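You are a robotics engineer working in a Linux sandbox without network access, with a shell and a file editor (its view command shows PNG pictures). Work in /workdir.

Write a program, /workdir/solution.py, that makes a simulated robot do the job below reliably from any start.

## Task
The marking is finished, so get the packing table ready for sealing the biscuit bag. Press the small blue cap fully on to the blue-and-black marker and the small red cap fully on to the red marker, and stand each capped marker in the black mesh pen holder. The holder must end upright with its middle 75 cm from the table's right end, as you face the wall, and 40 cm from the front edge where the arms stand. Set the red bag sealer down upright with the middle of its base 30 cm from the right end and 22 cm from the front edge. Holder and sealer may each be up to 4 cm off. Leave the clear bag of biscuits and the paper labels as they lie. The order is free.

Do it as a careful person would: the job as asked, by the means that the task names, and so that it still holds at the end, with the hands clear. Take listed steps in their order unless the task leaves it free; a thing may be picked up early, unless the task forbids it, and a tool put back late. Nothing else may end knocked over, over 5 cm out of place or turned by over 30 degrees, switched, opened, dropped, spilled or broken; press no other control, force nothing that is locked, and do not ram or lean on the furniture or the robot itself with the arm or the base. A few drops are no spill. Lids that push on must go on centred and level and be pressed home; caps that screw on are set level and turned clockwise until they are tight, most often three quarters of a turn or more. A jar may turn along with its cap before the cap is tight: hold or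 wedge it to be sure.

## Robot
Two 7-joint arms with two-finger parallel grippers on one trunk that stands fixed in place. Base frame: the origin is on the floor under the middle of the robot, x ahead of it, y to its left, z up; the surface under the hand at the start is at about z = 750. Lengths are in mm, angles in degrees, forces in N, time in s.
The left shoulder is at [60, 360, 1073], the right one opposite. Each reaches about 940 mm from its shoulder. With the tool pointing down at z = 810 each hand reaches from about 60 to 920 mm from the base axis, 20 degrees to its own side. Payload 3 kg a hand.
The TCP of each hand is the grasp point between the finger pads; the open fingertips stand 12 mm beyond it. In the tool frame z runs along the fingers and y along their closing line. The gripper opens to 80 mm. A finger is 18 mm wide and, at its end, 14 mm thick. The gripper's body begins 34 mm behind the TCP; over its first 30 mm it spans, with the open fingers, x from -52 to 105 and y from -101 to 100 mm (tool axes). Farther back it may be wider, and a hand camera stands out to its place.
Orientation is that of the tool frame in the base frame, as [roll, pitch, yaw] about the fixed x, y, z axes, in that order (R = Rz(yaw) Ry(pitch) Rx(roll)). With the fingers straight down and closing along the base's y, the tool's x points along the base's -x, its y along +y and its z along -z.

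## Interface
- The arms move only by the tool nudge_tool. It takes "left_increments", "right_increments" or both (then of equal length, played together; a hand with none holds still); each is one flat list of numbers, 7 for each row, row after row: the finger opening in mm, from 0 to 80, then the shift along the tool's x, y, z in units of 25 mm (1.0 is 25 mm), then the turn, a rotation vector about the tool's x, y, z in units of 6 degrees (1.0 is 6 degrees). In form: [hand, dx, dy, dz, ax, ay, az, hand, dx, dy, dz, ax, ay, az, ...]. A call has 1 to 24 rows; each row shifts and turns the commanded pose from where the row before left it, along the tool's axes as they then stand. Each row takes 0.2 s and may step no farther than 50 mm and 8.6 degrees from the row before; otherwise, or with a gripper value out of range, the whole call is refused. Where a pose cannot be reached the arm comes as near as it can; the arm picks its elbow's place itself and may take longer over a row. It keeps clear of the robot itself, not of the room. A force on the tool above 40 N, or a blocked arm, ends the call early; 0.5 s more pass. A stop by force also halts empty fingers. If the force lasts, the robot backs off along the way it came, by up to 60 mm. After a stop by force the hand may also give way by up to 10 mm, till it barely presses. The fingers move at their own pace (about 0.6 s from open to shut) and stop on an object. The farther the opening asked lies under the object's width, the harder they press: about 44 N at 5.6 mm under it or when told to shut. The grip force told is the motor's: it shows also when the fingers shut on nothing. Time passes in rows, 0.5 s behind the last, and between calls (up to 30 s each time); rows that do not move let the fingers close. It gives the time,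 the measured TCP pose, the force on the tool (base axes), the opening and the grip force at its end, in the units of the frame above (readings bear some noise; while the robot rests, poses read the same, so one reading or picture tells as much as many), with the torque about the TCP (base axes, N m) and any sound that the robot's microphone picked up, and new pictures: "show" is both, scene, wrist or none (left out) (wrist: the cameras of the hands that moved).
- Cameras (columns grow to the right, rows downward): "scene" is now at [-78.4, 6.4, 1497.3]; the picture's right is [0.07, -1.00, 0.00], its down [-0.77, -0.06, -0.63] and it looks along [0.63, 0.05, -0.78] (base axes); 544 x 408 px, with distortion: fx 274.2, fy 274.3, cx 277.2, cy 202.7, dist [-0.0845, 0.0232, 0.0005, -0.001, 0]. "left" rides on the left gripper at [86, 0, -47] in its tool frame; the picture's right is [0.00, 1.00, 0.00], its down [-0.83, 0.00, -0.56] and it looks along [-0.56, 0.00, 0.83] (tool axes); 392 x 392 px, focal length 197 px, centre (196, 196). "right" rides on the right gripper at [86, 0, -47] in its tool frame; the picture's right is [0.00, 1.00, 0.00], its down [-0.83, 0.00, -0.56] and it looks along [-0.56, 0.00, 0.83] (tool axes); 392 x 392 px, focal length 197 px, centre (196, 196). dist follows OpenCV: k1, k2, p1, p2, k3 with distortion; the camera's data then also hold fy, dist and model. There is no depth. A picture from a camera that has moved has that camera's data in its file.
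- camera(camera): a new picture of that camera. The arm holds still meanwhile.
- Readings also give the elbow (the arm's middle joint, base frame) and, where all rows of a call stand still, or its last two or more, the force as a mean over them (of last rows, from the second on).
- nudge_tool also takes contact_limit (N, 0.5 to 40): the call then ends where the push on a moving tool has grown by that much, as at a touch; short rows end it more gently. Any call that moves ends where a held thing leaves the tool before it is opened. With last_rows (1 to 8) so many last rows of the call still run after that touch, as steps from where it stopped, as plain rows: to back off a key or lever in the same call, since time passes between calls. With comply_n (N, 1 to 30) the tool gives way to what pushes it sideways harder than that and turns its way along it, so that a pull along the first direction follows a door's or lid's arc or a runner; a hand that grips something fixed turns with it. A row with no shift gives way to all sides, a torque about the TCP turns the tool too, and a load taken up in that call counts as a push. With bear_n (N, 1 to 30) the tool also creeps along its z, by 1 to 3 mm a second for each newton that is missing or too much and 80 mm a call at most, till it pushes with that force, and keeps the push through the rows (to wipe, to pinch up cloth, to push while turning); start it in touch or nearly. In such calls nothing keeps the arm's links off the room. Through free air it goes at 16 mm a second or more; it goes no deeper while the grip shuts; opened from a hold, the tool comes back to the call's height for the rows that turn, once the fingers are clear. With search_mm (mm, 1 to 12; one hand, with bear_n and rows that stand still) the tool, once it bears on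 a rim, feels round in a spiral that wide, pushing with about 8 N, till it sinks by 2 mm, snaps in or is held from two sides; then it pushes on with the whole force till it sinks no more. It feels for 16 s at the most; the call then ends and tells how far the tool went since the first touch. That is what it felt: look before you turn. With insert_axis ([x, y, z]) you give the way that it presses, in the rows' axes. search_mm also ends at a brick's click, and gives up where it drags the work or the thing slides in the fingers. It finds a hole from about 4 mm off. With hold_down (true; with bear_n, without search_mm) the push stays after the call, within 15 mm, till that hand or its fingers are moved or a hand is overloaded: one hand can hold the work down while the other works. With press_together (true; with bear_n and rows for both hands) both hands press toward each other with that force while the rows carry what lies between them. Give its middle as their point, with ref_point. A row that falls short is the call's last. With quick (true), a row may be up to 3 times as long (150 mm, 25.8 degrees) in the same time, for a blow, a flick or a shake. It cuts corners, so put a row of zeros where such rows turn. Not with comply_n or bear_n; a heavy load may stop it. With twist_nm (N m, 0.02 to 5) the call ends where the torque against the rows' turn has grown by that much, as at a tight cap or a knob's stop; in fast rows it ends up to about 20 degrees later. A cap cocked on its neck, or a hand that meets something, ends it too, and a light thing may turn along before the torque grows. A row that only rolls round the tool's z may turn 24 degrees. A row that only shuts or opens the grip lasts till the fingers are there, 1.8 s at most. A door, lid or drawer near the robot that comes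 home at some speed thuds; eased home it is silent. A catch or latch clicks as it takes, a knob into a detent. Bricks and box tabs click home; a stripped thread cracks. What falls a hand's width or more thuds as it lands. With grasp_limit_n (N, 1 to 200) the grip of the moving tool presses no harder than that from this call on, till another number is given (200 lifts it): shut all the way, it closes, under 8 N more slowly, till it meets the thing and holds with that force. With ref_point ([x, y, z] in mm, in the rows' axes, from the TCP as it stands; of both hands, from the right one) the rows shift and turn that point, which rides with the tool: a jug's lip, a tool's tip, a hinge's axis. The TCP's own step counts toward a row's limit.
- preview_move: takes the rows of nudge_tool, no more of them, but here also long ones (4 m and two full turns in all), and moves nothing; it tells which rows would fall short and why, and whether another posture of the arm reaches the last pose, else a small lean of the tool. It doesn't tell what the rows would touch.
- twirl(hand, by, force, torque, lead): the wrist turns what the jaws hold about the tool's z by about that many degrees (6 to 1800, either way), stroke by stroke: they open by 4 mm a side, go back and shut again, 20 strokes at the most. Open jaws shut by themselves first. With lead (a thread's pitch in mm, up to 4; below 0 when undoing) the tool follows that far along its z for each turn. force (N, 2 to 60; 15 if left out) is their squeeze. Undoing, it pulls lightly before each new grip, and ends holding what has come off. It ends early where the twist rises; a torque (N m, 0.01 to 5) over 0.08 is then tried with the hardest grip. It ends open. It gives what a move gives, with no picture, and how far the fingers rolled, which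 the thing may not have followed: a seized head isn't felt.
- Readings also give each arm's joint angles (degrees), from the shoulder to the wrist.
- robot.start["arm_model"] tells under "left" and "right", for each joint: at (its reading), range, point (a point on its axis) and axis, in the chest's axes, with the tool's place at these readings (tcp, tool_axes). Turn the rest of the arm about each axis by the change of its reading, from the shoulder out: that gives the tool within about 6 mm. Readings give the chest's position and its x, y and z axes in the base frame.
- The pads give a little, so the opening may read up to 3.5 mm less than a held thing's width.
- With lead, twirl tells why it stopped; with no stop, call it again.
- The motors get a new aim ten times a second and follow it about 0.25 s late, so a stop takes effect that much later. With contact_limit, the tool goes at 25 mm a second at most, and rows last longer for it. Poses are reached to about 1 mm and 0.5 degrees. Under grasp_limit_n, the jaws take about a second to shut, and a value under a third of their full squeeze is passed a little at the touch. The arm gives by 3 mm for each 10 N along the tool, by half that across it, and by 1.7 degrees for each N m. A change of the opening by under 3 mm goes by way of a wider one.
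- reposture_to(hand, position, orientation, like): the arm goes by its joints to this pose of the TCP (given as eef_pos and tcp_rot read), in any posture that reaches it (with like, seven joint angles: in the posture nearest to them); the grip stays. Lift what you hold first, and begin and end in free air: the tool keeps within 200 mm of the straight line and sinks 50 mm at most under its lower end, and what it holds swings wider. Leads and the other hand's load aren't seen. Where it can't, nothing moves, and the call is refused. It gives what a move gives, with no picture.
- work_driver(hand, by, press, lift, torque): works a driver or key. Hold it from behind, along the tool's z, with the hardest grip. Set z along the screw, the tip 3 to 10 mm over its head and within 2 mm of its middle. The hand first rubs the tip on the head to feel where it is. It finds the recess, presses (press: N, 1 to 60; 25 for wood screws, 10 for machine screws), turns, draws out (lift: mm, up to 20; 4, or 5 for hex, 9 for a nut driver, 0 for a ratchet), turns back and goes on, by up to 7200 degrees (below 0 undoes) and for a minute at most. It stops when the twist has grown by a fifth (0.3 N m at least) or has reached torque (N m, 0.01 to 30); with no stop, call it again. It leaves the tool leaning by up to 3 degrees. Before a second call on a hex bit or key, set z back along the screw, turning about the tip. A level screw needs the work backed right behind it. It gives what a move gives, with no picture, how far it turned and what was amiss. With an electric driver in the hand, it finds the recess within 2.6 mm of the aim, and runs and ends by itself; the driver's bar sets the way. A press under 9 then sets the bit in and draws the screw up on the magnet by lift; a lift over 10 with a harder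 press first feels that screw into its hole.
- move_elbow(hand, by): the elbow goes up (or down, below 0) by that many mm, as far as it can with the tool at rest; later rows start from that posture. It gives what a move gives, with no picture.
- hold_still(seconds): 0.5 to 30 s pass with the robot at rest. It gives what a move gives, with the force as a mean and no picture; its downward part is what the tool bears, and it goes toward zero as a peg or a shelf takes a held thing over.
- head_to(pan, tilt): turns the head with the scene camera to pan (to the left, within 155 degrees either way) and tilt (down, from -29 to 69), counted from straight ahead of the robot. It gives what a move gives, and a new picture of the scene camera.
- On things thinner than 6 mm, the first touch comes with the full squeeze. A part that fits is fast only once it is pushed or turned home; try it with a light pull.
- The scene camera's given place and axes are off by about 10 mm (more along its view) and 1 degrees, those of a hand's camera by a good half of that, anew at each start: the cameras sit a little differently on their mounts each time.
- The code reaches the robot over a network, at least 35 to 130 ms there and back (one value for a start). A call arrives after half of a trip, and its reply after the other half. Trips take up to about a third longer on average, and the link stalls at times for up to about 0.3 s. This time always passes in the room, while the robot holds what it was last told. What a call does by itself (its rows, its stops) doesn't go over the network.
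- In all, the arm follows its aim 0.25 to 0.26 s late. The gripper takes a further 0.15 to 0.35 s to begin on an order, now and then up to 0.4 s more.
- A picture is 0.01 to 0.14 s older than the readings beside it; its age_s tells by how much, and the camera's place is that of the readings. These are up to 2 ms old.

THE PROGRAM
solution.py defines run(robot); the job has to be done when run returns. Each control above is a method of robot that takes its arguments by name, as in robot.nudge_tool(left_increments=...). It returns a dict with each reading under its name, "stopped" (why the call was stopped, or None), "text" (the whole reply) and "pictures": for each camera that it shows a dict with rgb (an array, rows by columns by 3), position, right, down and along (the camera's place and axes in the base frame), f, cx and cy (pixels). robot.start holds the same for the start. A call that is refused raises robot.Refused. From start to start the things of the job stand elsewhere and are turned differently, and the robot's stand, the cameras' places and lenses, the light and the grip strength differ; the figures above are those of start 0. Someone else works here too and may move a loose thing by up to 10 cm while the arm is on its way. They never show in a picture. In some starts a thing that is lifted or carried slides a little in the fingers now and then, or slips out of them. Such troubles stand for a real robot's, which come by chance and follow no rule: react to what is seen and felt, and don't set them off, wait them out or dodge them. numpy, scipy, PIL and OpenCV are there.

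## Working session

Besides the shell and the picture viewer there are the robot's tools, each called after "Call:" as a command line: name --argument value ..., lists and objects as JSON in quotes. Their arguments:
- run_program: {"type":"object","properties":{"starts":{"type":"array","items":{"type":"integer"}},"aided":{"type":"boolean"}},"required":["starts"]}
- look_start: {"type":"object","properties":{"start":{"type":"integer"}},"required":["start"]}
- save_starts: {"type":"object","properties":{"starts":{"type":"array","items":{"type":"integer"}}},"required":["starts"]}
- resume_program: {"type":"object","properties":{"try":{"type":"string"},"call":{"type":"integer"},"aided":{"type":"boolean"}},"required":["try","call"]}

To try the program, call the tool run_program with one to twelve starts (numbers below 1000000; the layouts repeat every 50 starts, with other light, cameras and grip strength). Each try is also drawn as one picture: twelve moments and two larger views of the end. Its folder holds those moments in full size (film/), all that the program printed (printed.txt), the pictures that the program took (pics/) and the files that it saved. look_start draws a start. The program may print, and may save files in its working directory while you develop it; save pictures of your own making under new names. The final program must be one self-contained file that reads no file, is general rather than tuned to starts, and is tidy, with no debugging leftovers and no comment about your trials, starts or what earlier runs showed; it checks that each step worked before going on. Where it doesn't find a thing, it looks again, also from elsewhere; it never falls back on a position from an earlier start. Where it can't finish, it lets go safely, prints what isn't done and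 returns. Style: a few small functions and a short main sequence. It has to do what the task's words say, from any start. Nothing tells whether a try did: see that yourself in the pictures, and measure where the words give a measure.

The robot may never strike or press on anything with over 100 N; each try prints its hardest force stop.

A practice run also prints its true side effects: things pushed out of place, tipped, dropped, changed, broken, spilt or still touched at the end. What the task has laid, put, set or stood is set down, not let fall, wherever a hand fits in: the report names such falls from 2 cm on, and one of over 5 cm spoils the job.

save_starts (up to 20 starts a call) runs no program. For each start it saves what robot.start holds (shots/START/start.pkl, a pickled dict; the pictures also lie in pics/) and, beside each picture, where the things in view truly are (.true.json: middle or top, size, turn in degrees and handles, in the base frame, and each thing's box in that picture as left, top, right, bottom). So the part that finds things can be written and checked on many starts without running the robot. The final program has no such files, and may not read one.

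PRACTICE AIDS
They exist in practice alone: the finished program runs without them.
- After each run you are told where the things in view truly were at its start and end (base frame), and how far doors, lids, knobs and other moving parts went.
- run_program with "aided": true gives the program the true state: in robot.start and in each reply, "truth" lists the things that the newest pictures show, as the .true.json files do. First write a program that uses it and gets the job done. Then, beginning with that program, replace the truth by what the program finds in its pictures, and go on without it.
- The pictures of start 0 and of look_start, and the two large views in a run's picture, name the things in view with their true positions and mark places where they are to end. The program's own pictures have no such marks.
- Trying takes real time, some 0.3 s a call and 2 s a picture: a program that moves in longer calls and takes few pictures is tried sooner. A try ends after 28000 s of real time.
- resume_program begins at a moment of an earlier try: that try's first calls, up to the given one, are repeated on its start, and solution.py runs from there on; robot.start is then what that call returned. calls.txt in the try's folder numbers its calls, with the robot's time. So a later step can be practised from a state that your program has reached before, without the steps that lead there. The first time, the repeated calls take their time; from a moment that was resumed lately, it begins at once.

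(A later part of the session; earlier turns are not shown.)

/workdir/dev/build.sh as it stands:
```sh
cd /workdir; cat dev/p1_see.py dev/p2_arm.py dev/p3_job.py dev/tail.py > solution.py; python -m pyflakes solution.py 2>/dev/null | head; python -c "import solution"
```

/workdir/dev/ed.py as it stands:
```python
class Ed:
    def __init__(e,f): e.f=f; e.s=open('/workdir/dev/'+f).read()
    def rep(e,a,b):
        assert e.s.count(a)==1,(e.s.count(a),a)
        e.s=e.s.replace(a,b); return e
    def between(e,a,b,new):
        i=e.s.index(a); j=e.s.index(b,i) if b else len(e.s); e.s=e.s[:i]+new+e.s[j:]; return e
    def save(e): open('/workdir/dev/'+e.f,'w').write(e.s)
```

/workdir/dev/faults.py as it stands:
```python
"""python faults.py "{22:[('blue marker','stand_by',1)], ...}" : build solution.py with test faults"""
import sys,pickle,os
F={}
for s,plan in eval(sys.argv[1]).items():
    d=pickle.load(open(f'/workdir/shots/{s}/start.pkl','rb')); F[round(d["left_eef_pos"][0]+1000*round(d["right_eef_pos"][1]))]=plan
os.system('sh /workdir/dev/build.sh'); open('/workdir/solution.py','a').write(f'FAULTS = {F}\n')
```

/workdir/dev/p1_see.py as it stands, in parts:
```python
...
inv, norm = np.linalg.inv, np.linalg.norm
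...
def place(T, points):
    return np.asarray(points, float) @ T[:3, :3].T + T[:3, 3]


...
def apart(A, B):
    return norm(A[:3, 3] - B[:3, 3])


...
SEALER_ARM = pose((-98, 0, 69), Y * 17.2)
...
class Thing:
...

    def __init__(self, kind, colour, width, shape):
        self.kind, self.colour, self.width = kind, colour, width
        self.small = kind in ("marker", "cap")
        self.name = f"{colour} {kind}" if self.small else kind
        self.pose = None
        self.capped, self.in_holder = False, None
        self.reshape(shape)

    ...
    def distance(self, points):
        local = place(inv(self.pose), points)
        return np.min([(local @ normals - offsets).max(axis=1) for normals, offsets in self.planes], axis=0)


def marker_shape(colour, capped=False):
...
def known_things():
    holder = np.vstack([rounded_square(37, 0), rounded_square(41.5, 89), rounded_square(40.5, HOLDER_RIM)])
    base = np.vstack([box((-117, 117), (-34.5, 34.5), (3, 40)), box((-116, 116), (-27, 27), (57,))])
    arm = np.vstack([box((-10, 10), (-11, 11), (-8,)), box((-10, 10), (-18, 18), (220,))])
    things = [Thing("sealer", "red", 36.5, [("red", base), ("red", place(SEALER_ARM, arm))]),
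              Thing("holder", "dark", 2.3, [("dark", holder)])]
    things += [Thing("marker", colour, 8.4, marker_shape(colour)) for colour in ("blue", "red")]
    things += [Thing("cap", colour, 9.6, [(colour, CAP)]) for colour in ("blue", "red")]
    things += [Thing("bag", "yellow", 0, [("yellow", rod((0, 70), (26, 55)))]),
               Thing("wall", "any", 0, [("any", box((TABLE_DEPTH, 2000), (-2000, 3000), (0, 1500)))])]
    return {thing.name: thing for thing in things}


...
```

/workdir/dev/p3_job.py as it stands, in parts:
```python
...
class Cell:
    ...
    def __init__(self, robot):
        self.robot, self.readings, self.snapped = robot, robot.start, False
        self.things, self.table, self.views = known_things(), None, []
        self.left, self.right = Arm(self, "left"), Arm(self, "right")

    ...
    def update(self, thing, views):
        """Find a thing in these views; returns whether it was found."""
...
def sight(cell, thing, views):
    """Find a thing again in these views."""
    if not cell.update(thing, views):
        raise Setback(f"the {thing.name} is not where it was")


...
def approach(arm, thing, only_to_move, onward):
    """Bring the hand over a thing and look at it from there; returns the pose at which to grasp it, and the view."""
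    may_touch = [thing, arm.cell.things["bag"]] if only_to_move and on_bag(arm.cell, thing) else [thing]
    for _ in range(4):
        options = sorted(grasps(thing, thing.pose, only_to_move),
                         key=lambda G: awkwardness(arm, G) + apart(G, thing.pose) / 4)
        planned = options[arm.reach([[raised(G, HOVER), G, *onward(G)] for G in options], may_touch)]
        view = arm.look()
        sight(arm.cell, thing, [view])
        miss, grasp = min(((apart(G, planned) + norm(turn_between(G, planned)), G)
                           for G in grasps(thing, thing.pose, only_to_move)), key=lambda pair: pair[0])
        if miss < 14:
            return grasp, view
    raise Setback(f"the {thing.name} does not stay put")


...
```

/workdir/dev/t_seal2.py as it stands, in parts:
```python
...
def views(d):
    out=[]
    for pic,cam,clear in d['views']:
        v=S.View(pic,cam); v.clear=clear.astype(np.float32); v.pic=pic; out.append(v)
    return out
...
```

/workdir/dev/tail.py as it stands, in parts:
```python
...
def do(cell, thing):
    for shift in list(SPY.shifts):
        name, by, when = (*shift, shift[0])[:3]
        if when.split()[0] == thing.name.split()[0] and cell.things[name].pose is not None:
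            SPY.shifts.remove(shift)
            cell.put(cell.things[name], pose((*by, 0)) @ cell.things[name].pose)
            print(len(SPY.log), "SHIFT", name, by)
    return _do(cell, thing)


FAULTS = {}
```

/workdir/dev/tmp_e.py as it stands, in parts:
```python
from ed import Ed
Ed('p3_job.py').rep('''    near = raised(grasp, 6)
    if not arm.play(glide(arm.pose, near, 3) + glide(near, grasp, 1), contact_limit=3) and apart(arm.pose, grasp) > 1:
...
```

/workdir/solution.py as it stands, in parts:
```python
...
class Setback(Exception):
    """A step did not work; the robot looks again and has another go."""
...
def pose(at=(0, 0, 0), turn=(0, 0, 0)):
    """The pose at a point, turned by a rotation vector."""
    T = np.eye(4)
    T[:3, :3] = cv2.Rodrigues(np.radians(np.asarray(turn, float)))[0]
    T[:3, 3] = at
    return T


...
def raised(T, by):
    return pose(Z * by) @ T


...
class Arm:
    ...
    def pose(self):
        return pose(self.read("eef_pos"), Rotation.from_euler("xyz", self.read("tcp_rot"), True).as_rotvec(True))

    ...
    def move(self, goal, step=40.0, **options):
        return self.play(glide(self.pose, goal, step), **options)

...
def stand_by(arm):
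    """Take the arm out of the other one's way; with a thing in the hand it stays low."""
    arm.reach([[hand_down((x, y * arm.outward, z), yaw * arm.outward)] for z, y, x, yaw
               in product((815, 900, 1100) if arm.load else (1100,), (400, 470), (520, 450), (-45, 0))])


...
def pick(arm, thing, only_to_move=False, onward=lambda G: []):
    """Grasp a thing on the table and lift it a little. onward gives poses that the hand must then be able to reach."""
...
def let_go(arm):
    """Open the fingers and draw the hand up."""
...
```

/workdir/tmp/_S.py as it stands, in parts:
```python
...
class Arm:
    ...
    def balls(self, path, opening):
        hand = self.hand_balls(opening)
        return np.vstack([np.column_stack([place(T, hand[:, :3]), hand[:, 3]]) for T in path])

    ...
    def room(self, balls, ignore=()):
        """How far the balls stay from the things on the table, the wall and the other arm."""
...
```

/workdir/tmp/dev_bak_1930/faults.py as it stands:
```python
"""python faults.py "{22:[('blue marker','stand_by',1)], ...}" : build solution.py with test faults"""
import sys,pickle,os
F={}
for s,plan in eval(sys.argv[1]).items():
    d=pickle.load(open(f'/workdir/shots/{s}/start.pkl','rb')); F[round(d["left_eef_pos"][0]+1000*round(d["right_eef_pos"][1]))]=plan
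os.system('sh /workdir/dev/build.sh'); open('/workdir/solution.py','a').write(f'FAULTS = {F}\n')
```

```bash
cd /workdir/dev; export OMP_NUM_THREADS=1 OPENBLAS_NUM_THREADS=1
cat > tmp_a.py <<'EOF'
from ed import Ed
e=Ed('p1_see.py')
e.rep('''    def __init__(self, kind, colour, width, shape):
        self.kind, self.colour, self.width = kind, colour, width
''','''    def __init__(self, kind, colour, width, shape, berth=0.0):
        self.kind, self.colour, self.width, self.berth = kind, colour, width, berth
''')
e.rep('''        local = place(inv(self.pose), points)
        return np.min([(local @ normals - offsets).max(axis=1) for normals, offsets in self.planes], axis=0)
''','''        local = place(inv(self.pose), points)
        gaps = [(local @ normals - offsets).max(axis=1) for normals, offsets in self.planes]
        return np.min(gaps, axis=0) - self.berth
''')
e.rep('("red", place(SEALER_ARM, arm))]),','("red", place(SEALER_ARM, arm))], berth=10),')
e.save()
e=Ed('p3_job.py')
e.rep('''    """Find a thing again in these views."""
    if not cell.update(thing, views):
''','''    """Find a thing again in these views. The sealer is too big to be found anew from close by."""
    before = thing.pose
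    if not cell.update(thing, views) or (thing.kind == "sealer" and apart(before, thing.pose) > 30):
''')
e.rep("        if miss < 14:\n","        if miss < 14 and arm.room(arm.balls([grasp], arm.opening), may_touch) > 0:\n")
e.save()
EOF
python tmp_a.py; (timeout 570 python kin.py 0 20 > ../tmp/k1.txt &  timeout 570 python kin.py 20 40 > ../tmp/k2.txt; wait); cut -c1-200 ../tmp/k1.txt ../tmp/k2.txt
```

```text
0  [[240, 810, 85], [210, 420, 85], 'The table is ready.']  613 8s 
1  [[210, 810, 85], [210, 420, 85], 'The table is ready.']  634 10s 
2  [[240, 810, 85], [180, 420, 85], 'The table is ready.']  619 8s 
3  [[240, 810, 85], [210, 420, 85], 'The table is ready.']  617 9s 
4  [[240, 810, 85], [210, 420, 85], 'The table is ready.']  627 9s 
5  [[240, 810, 85], [210, 420, 85], 'The table is ready.']  627 11s 
6  [[240, 810, 85], [180, 420, 85], 'The table is ready.']  626 9s 
7  [[240, 810, 85], [210, 420, 85], 'The table is ready.']  633 8s 
8  [[240, 810, 85], [210, 420, 85], 'The table is ready.']  632 10s 
9  [[240, 810, 85], [210, 810, 150], 'The table is ready.']  632 12s 
10  [[240, 810, 85], [180, 420, 85], 'The table is ready.']  625 10s 
11  [[240, 810, 85], [210, 810, 85], 'The table is ready.']  628 7s 
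12  [[240, 810, 85], [210, 810, 85], 'The table is ready.']  624 7s 
13  [[210, 810, 85], [210, 420, 85], 'The table is ready.']  622 9s 
14  [[240, 810, 85], [240, 810, 85], 'The table is ready.']  639 7s 
15  [[240, 810, 85], [210, 420, 85], 'The table is ready.']  624 6s 
16  [[240, 810, 85], [210, 420, 85], 'The table is ready.']  624 7s 
17  [[240, 810, 85], [210, 420, 85], 'The table is ready.']  617 7s 
18  [[240, 810, 85], [210, 420, 85], 'The table is ready.']  609 6s 
19  [[240, 810, 85], [210, 420, 85], 'The table is ready.']  612 7s 
20  [[240, 810, 85], [210, 810, 85], 'The table is ready.']  634 10s 
21  [[240, 810, 85], [210, 420, 85], 'The table is ready.']  627 10s 
22  [[210, 810, 85], [180, 420, 85], 'The table is ready.']  629 9s 
23  [[210, 810, 85], [180, 420, 85], 'The table is ready.']  618 8s 
24  [[240, 810, 85], [210, 420, 85], 'The table is ready.']  630 8s 
25  [[240, 810, 85], [210, 420, 85], 'The table is ready.']  621 9s 
26  [[240, 810, 85], [180, 420, 85], 'The table is ready.']  642 7s 
27  [[240, 810, 85], [180, 390, 85], 'The table is ready.']  640 13s 
28  [[240, 810, 85], [180, 420, 85], 'The table is ready.']  616 8s 
29  [[240, 810, 85], [210, 810, 85], 'The table is ready.']  625 6s 
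30  [[240, 810, 85], [180, 420, 85], 'The table is ready.']  632 10s 
31  [[240, 810, 85], [270, 450, 85], 'The table is ready.']  619 9s 
32  [[240, 810, 85], [210, 840, 85], 'The table is ready.']  649 14s 
33  [[240, 810, 85], [210, 420, 85], 'The table is ready.']  616 9s 
34  [[240, 810, 85], [210, 810, 85], 'The table is ready.']  638 7s 
35  [[210, 810, 85], [180, 420, 85], 'The table is ready.']  634 10s 
36  [[240, 810, 85], [240, 810, 85], 'The table is ready.']  619 9s 
37  [[240, 810, 85], [210, 420, 85], 'The table is ready.']  623 11s 
38  [[240, 810, 85], [240, 810, 85], 'The table is ready.']  650 8s 
39  [[240, 810, 85], [240, 810, 85], 'The table is ready.']  615 7s 
```

```bash
cd /workdir/dev; export OMP_NUM_THREADS=1 OPENBLAS_NUM_THREADS=1
cat > tmp_a.py <<'EOF'
from ed import Ed
e=Ed('tail.py')
e.rep('''        name, by, when = (*shift, shift[0])[:3]
''','''        name, by, when = (*shift, shift[0])[:3]
        if when == 'put':
            SPY.shifts.remove(shift)
            arm = cell.left
            stand_by(cell.right)
            pick(arm, cell.things[name], True)
            arm.move(raised(arm.pose, 40))
            arm.move(pose(np.r_[place(cell.table, (*by, 0))[:2] - (arm.pose @ arm.hold)[:2, 3], 0]) @ arm.pose)
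            arm.move(raised(arm.pose, -32), 4, contact_limit=3)
            let_go(arm)
            cell.things[name].pose = None
            raise Setback("PUT")
''')
e.save()
EOF
python tmp_a.py; python faults.py "{9:[('red cap',(222,560),'put')], 10:[('blue marker',(225,640),'put')], 11:[('blue cap',(170,660),'put')]}"; tail -1 ../solution.py
```

```text
FAULTS = {-233423: [('red cap', (222, 560), 'put')], -153550: [('blue marker', (225, 640), 'put')], -150386: [('blue cap', (170, 660), 'put')]}
```

Call:
run_program --starts '[9,10,11]' --aided true

```text
start 9: the program ran to its end; ended at 517 s after 409 calls; force stops 0; side effects: none; picture: runs/027_start9/film.png
truly, at the start (base frame, mm): mesh pen holder middle [670.0, 146.0, 796.0], turned 164.0 degrees; packing table top [690.0, 50.0, 750.0], turned -90.0 degrees; blue marker pen middle [405.0, 130.0, 755.0], turned -90.0 degrees; red marker pen middle [535.0, -200.0, 755.0], turned -90.0 degrees; bag sealer middle [657.0, -326.0, 789.0], turned 160.0 degrees; blue marker cap middle [600.0, 150.0, 763.0], turned -90.0 degrees; sticky label middle [570.0, 237.0, 752.0], turned -59.0 degrees; backing paper middle [570.0, 237.0, 750.0], turned -59.0 degrees; sealer arm middle [723.0, -351.0, 919.0], turned to 0.1 degrees (shut 0.0, open 70.0); pillow biscuit middle [540.0, 16.0, 767.0], turned 23.0 degrees; sealer timer dial middle [537.0, -281.0, 780.0], turned to 77.1 degrees (shut 0.0, open 270.0); chocolate tart middle [554.0, 18.0, 756.0], turned -72.0 degrees; pillow biscuit middle [527.0, 15.0, 755.0], turned 16.0 degrees; pillow biscuit middle [534.0, -6.0, 765.0], turned 32.0 degrees; pillow biscuit middle [509.0, 21.0, 755.0], turned -69.0 degrees; pillow biscuit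 middle [587.0, 4.0, 755.0], turned -52.0 degrees
truly, at the end (base frame, mm): mesh pen holder middle [752.0, 138.0, 796.0], turned 164.0 degrees; packing table top [690.0, 50.0, 750.0], turned -90.0 degrees; blue marker pen middle [718.0, 120.0, 818.0], turned 150.0 degrees; red marker pen middle [770.0, 105.0, 818.0], turned 91.0 degrees; bag sealer middle [573.0, -314.0, 789.0], turned 159.0 degrees; sealer arm middle [639.0, -338.0, 919.0], turned to 0.2 degrees (shut 0.0, open 70.0); sticky label middle [570.0, 237.0, 752.0], turned -59.0 degrees; blue marker cap middle [704.0, 113.0, 871.0], turned -100.0 degrees; sealer timer dial middle [453.0, -269.0, 780.0], turned to 77.1 degrees (shut 0.0, open 270.0); red marker cap middle [777.0, 91.0, 872.0], turned 112.0 degrees; pillow biscuit middle [540.0, 17.0, 767.0], turned 18.0 degrees; pillow biscuit middle [537.0, -58.0, 755.0], turned -86.0 degrees; pillow biscuit middle [569.0, -47.0, 755.0], turned -23.0 degrees; pillow biscuit middle [510.0, 21.0, 755.0], turned -76.0 degrees; pillow biscuit middle [527.0, 17.0, 755.0], turned 11.0 degrees; chocolate tart middle [553.0, 18.0, 756.0], turned -77.0 degrees
truly, parts that move: sealer arm turns from 0 (shut) to 70 (open) degrees: 0.1 at the start, -0 to 1.3 on the way, 0.2 at the end; sealer timer dial turns from 0 (shut) to 270 (open) degrees: 77.1 at the start, 77.1 to 77.1 on the way, 77.1 at the end; sealer switch pin slides from 0 (shut) to 5 (open) mm: -0 at the start, -0 to -0 on the way, -0 at the end
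21 SETBACK PUT do
115 SLID ('left', 'red cap') [-0.2  0.   4.8] -> [ 1.8 -0.3 12.6] w 9.2 z 788 down [-0.5  0.   0.8] 93
123 hold red cap d [-0.8 -1.2] 4.3 0.65 34 err [-0.1 -0.3 -1.9]
127 miss (0, 0) 22.3 F [-1.1 -0.2 -0.9]
133 miss (0, 2) 22.0 F [-1.4 -0.3 -0.2]
139 miss (0, -2) 21.9 F [-0.5 -0.6  0.8]
150 miss (0, 0) 22.1 F [-1.  -0.  -0.8]
153 miss (1.8, 1) 22.6 F [-1.1 -0.9  1.1]
156 miss (-1.8, -1) 22.0 F [-1.4  0.3 -1.2]
159 miss (1.8, -1) 22.5 F [-0.3  0.2 -0.4]
165 miss (-1.8, 1) 22.4 F [ 0.2 -0.  -0.3]
176 miss (0, 0) 21.5 F [-0.8  0.6  0.8]
182 miss (0, 3.8) 21.7 F [-0.4 -0.6 -0.3]
186 miss (0, -3.8) 21.5 F [-1.7  0.8 -0.3]
187 SETBACK the red cap did not go on do>do>cap_marker
229 SLID ('left', 'red cap') [ 1.8 -0.3 12.6] -> [2.4 0.4 9.6] w 9.1 z 787 down [-0.5 -0.   0.8] 95
238 hold red cap d [-3.9  0. ] -4.4 0.63 31 err [-0.1 -0.6 -1.2]
273 SLID ('right', 'sealer') [ 41.5  -0.4 216.5] -> [ 30.6   0.1 219.1] w 36.9 z 1027 down [-0.  0.  1.] 3
The table is ready.
calls 285 pics 51 cpu 57

start 10: the program ran to its end; ended at 375 s after 239 calls; force stops 0; side effects: none; picture: runs/027_start10/film.png
truly, at the start (base frame, mm): mesh pen holder middle [615.0, 324.0, 796.0], turned -117.0 degrees; packing table top [640.0, 50.0, 750.0], turned -90.0 degrees; blue marker pen middle [355.0, 130.0, 755.0], turned -90.0 degrees; red marker pen middle [485.0, -200.0, 755.0], turned -90.0 degrees; bag sealer middle [687.0, -262.0, 789.0], turned -68.0 degrees; sealer arm middle [661.0, -197.0, 920.0], turned to 0.1 degrees (shut 0.0, open 70.0); red marker cap middle [520.0, -150.0, 763.0], turned -90.0 degrees; sticky label middle [520.0, 237.0, 752.0], turned -59.0 degrees; chocolate tart middle [510.0, -32.0, 766.0], turned -33.0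 degrees; pillow biscuit middle [494.0, -56.0, 755.0], turned -102.0 degrees; blue marker cap middle [550.0, 150.0, 763.0], turned -90.0 degrees; pillow biscuit middle [534.0, -20.0, 755.0], turned -60.0 degrees; pillow biscuit middle [484.0, -6.0, 765.0], turned 32.0 degrees; pillow biscuit middle [504.0, -10.0, 755.0], turned 20.0 degrees; pillow biscuit middle [484.0, -17.0, 755.0], turned -3.0 degrees; pillow biscuit middle [522.0, -5.0, 755.0], turned -2.0 degrees
truly, at the end (base frame, mm): mesh pen holder middle [696.0, 130.0, 796.0], turned -118.0 degrees; packing table top [640.0, 50.0, 750.0], turned -90.0 degrees; blue marker pen middle [685.0, 168.0, 818.0], turned 156.0 degrees; red marker pen middle [659.0, 119.0, 818.0], turned -20.0 degrees; bag sealer middle [520.0, -327.0, 789.0], turned -68.0 degrees; sealer arm middle [494.0, -262.0, 920.0], turned to 0.0 degrees (shut 0.0, open 70.0); blue marker cap middle [680.0, 181.0, 873.0], turned -81.0 degrees; sticky label middle [520.0, 237.0, 752.0], turned -59.0 degrees; sealer timer dial middle [568.0, -446.0, 780.0], turned to 77.1 degrees (shut 0.0, open 270.0); pillow biscuit middle [460.0, 20.0, 755.0], turned -71.0 degrees; pillow biscuit middle [483.0, 8.0, 765.0], turned 23.0 degrees; chocolate tart middle [506.0, 18.0, 756.0], turned -71.0 degrees; pillow biscuit middle [478.0, 15.0, 755.0], turned 14.0 degrees; chocolate tart middle [508.0, -34.0, 766.0], turned -24.0 degrees; pillow biscuit middle [495.0, -57.0, 755.0], turned -112.0 degrees; pillow biscuit middle [519.0, -41.0, 755.0], turned -4.0 degrees
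truly, parts that move: sealer arm turns from 0 (shut) to 70 (open) degrees: 0.1 at the start, -0 to 0.1 on the way, 0 at the end; sealer timer dial turns from 0 (shut) to 270 (open) degrees: 77.1 at the start, 77.1 to 77.1 on the way, 77.1 at the end; sealer switch pin slides from 0 (shut) to 5 (open) mm: -0 at the start, -0 to -0 on the way, -0 at the end
23 SETBACK PUT do
62 SLID ('right', 'blue marker') [ 0.9  0.  21.4] -> [0.8 0.  8.2] w 8.6 z 798 down [0. 0. 1.] 79
102 SLID ('left', 'blue marker') [-1.1  0.   8.1] -> [ 1.2  0.6 59.5] w 9.4 z 985 down [0.1 0.2 1. ] 11
The table is ready.
calls 188 pics 37 cpu 55

start 11: the program ran to its end; ended at 377 s after 235 calls; force stops 0; side effects: none; picture: runs/027_start11/film.png
truly, at the start (base frame, mm): mesh pen holder middle [688.0, 341.0, 796.0], turned 56.0 degrees; packing table top [690.0, 50.0, 750.0], turned -90.0 degrees; blue marker pen middle [405.0, 130.0, 755.0], turned -90.0 degrees; red marker pen middle [535.0, -200.0, 755.0], turned -90.0 degrees; bag sealer middle [775.0, -199.0, 789.0], turned 8.0 degrees; sealer arm middle [705.0, -209.0, 919.0], turned to 0.1 degrees (shut 0.0, open 70.0); red marker cap middle [570.0, -150.0, 763.0], turned -90.0 degrees; chocolate tart middle [560.0, -32.0, 766.0], turned -33.0 degrees; pillow biscuit middle [544.0, -56.0, 755.0], turned -102.0 degrees; pillow biscuit middle [549.0, -36.0, 755.0], turned -68.0 degrees; pillow biscuit middle [584.0, -20.0, 755.0], turned -60.0 degrees; pillow biscuit middle [534.0, -6.0, 765.0], turned 32.0 degrees; biscuit bag middle [607.0, 1.0, 755.0]; pillow biscuit middle [572.0, -5.0, 755.0], turned -2.0 degrees; pillow biscuit middle [554.0, -10.0, 755.0], turned 20.0 degrees; pillow biscuit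 middle [534.0, -17.0, 755.0], turned -3.0 degrees
truly, at the end (base frame, mm): mesh pen holder middle [747.0, 134.0, 796.0], turned 56.0 degrees; packing table top [690.0, 50.0, 750.0], turned -90.0 degrees; blue marker pen middle [786.0, 141.0, 818.0], turned -17.0 degrees; red marker pen middle [709.0, 126.0, 818.0], turned -13.0 degrees; bag sealer middle [561.0, -318.0, 789.0], turned 8.0 degrees; sealer arm middle [491.0, -328.0, 920.0], turned to -0.0 degrees (shut 0.0, open 70.0); sealer timer dial middle [688.0, -301.0, 780.0], turned to 77.1 degrees (shut 0.0, open 270.0); sticky label middle [570.0, 237.0, 752.0], turned -59.0 degrees; blue marker cap middle [800.0, 144.0, 872.0], turned -132.0 degrees; pillow biscuit middle [540.0, 16.0, 767.0], turned 23.0 degrees; pillow biscuit middle [544.0, -56.0, 755.0], turned -102.0 degrees; chocolate tart middle [560.0, -32.0, 766.0], turned -33.0 degrees; pillow biscuit middle [509.0, 20.0, 755.0], turned -69.0 degrees; pillow biscuit middle [527.0, 15.0, 755.0], turned 16.0 degrees; chocolate tart middle [554.0, 18.0, 756.0], turned -72.0 degrees
truly, parts that move: sealer arm turns from 0 (shut) to 70 (open) degrees: 0.1 at the start, -0 to 0.1 on the way, -0 at the end; sealer switch pin slides from 0 (shut) to 5 (open) mm: -0 at the start, -0 to -0 on the way, -0 at the end; sealer timer dial turns from 0 (shut) to 270 (open) degrees: 77.1 at the start, 77.1 to 77.1 on the way, 77.1 at the end
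22 SETBACK PUT do
67 SLID ('left', 'blue cap') [-0.1  0.   5.2] -> [ 0.1 -0.5 10.6] w 8.6 z 788 down [-0.  0.  1.] 91
167 SLID ('right', 'sealer') [-40.    1.6 216. ] -> [-28.3  -0.1 218.4] w 36.8 z 1026 down [-0.  0.  1.] 4
The table is ready.
calls 180 pics 36 cpu 49
```

```bash
cd /workdir/dev; python faults.py "{}"; tail -1 ../solution.py; cp p*.py tail.py ../tmp/dev_bak_2230/
```

```text
FAULTS = {}
```

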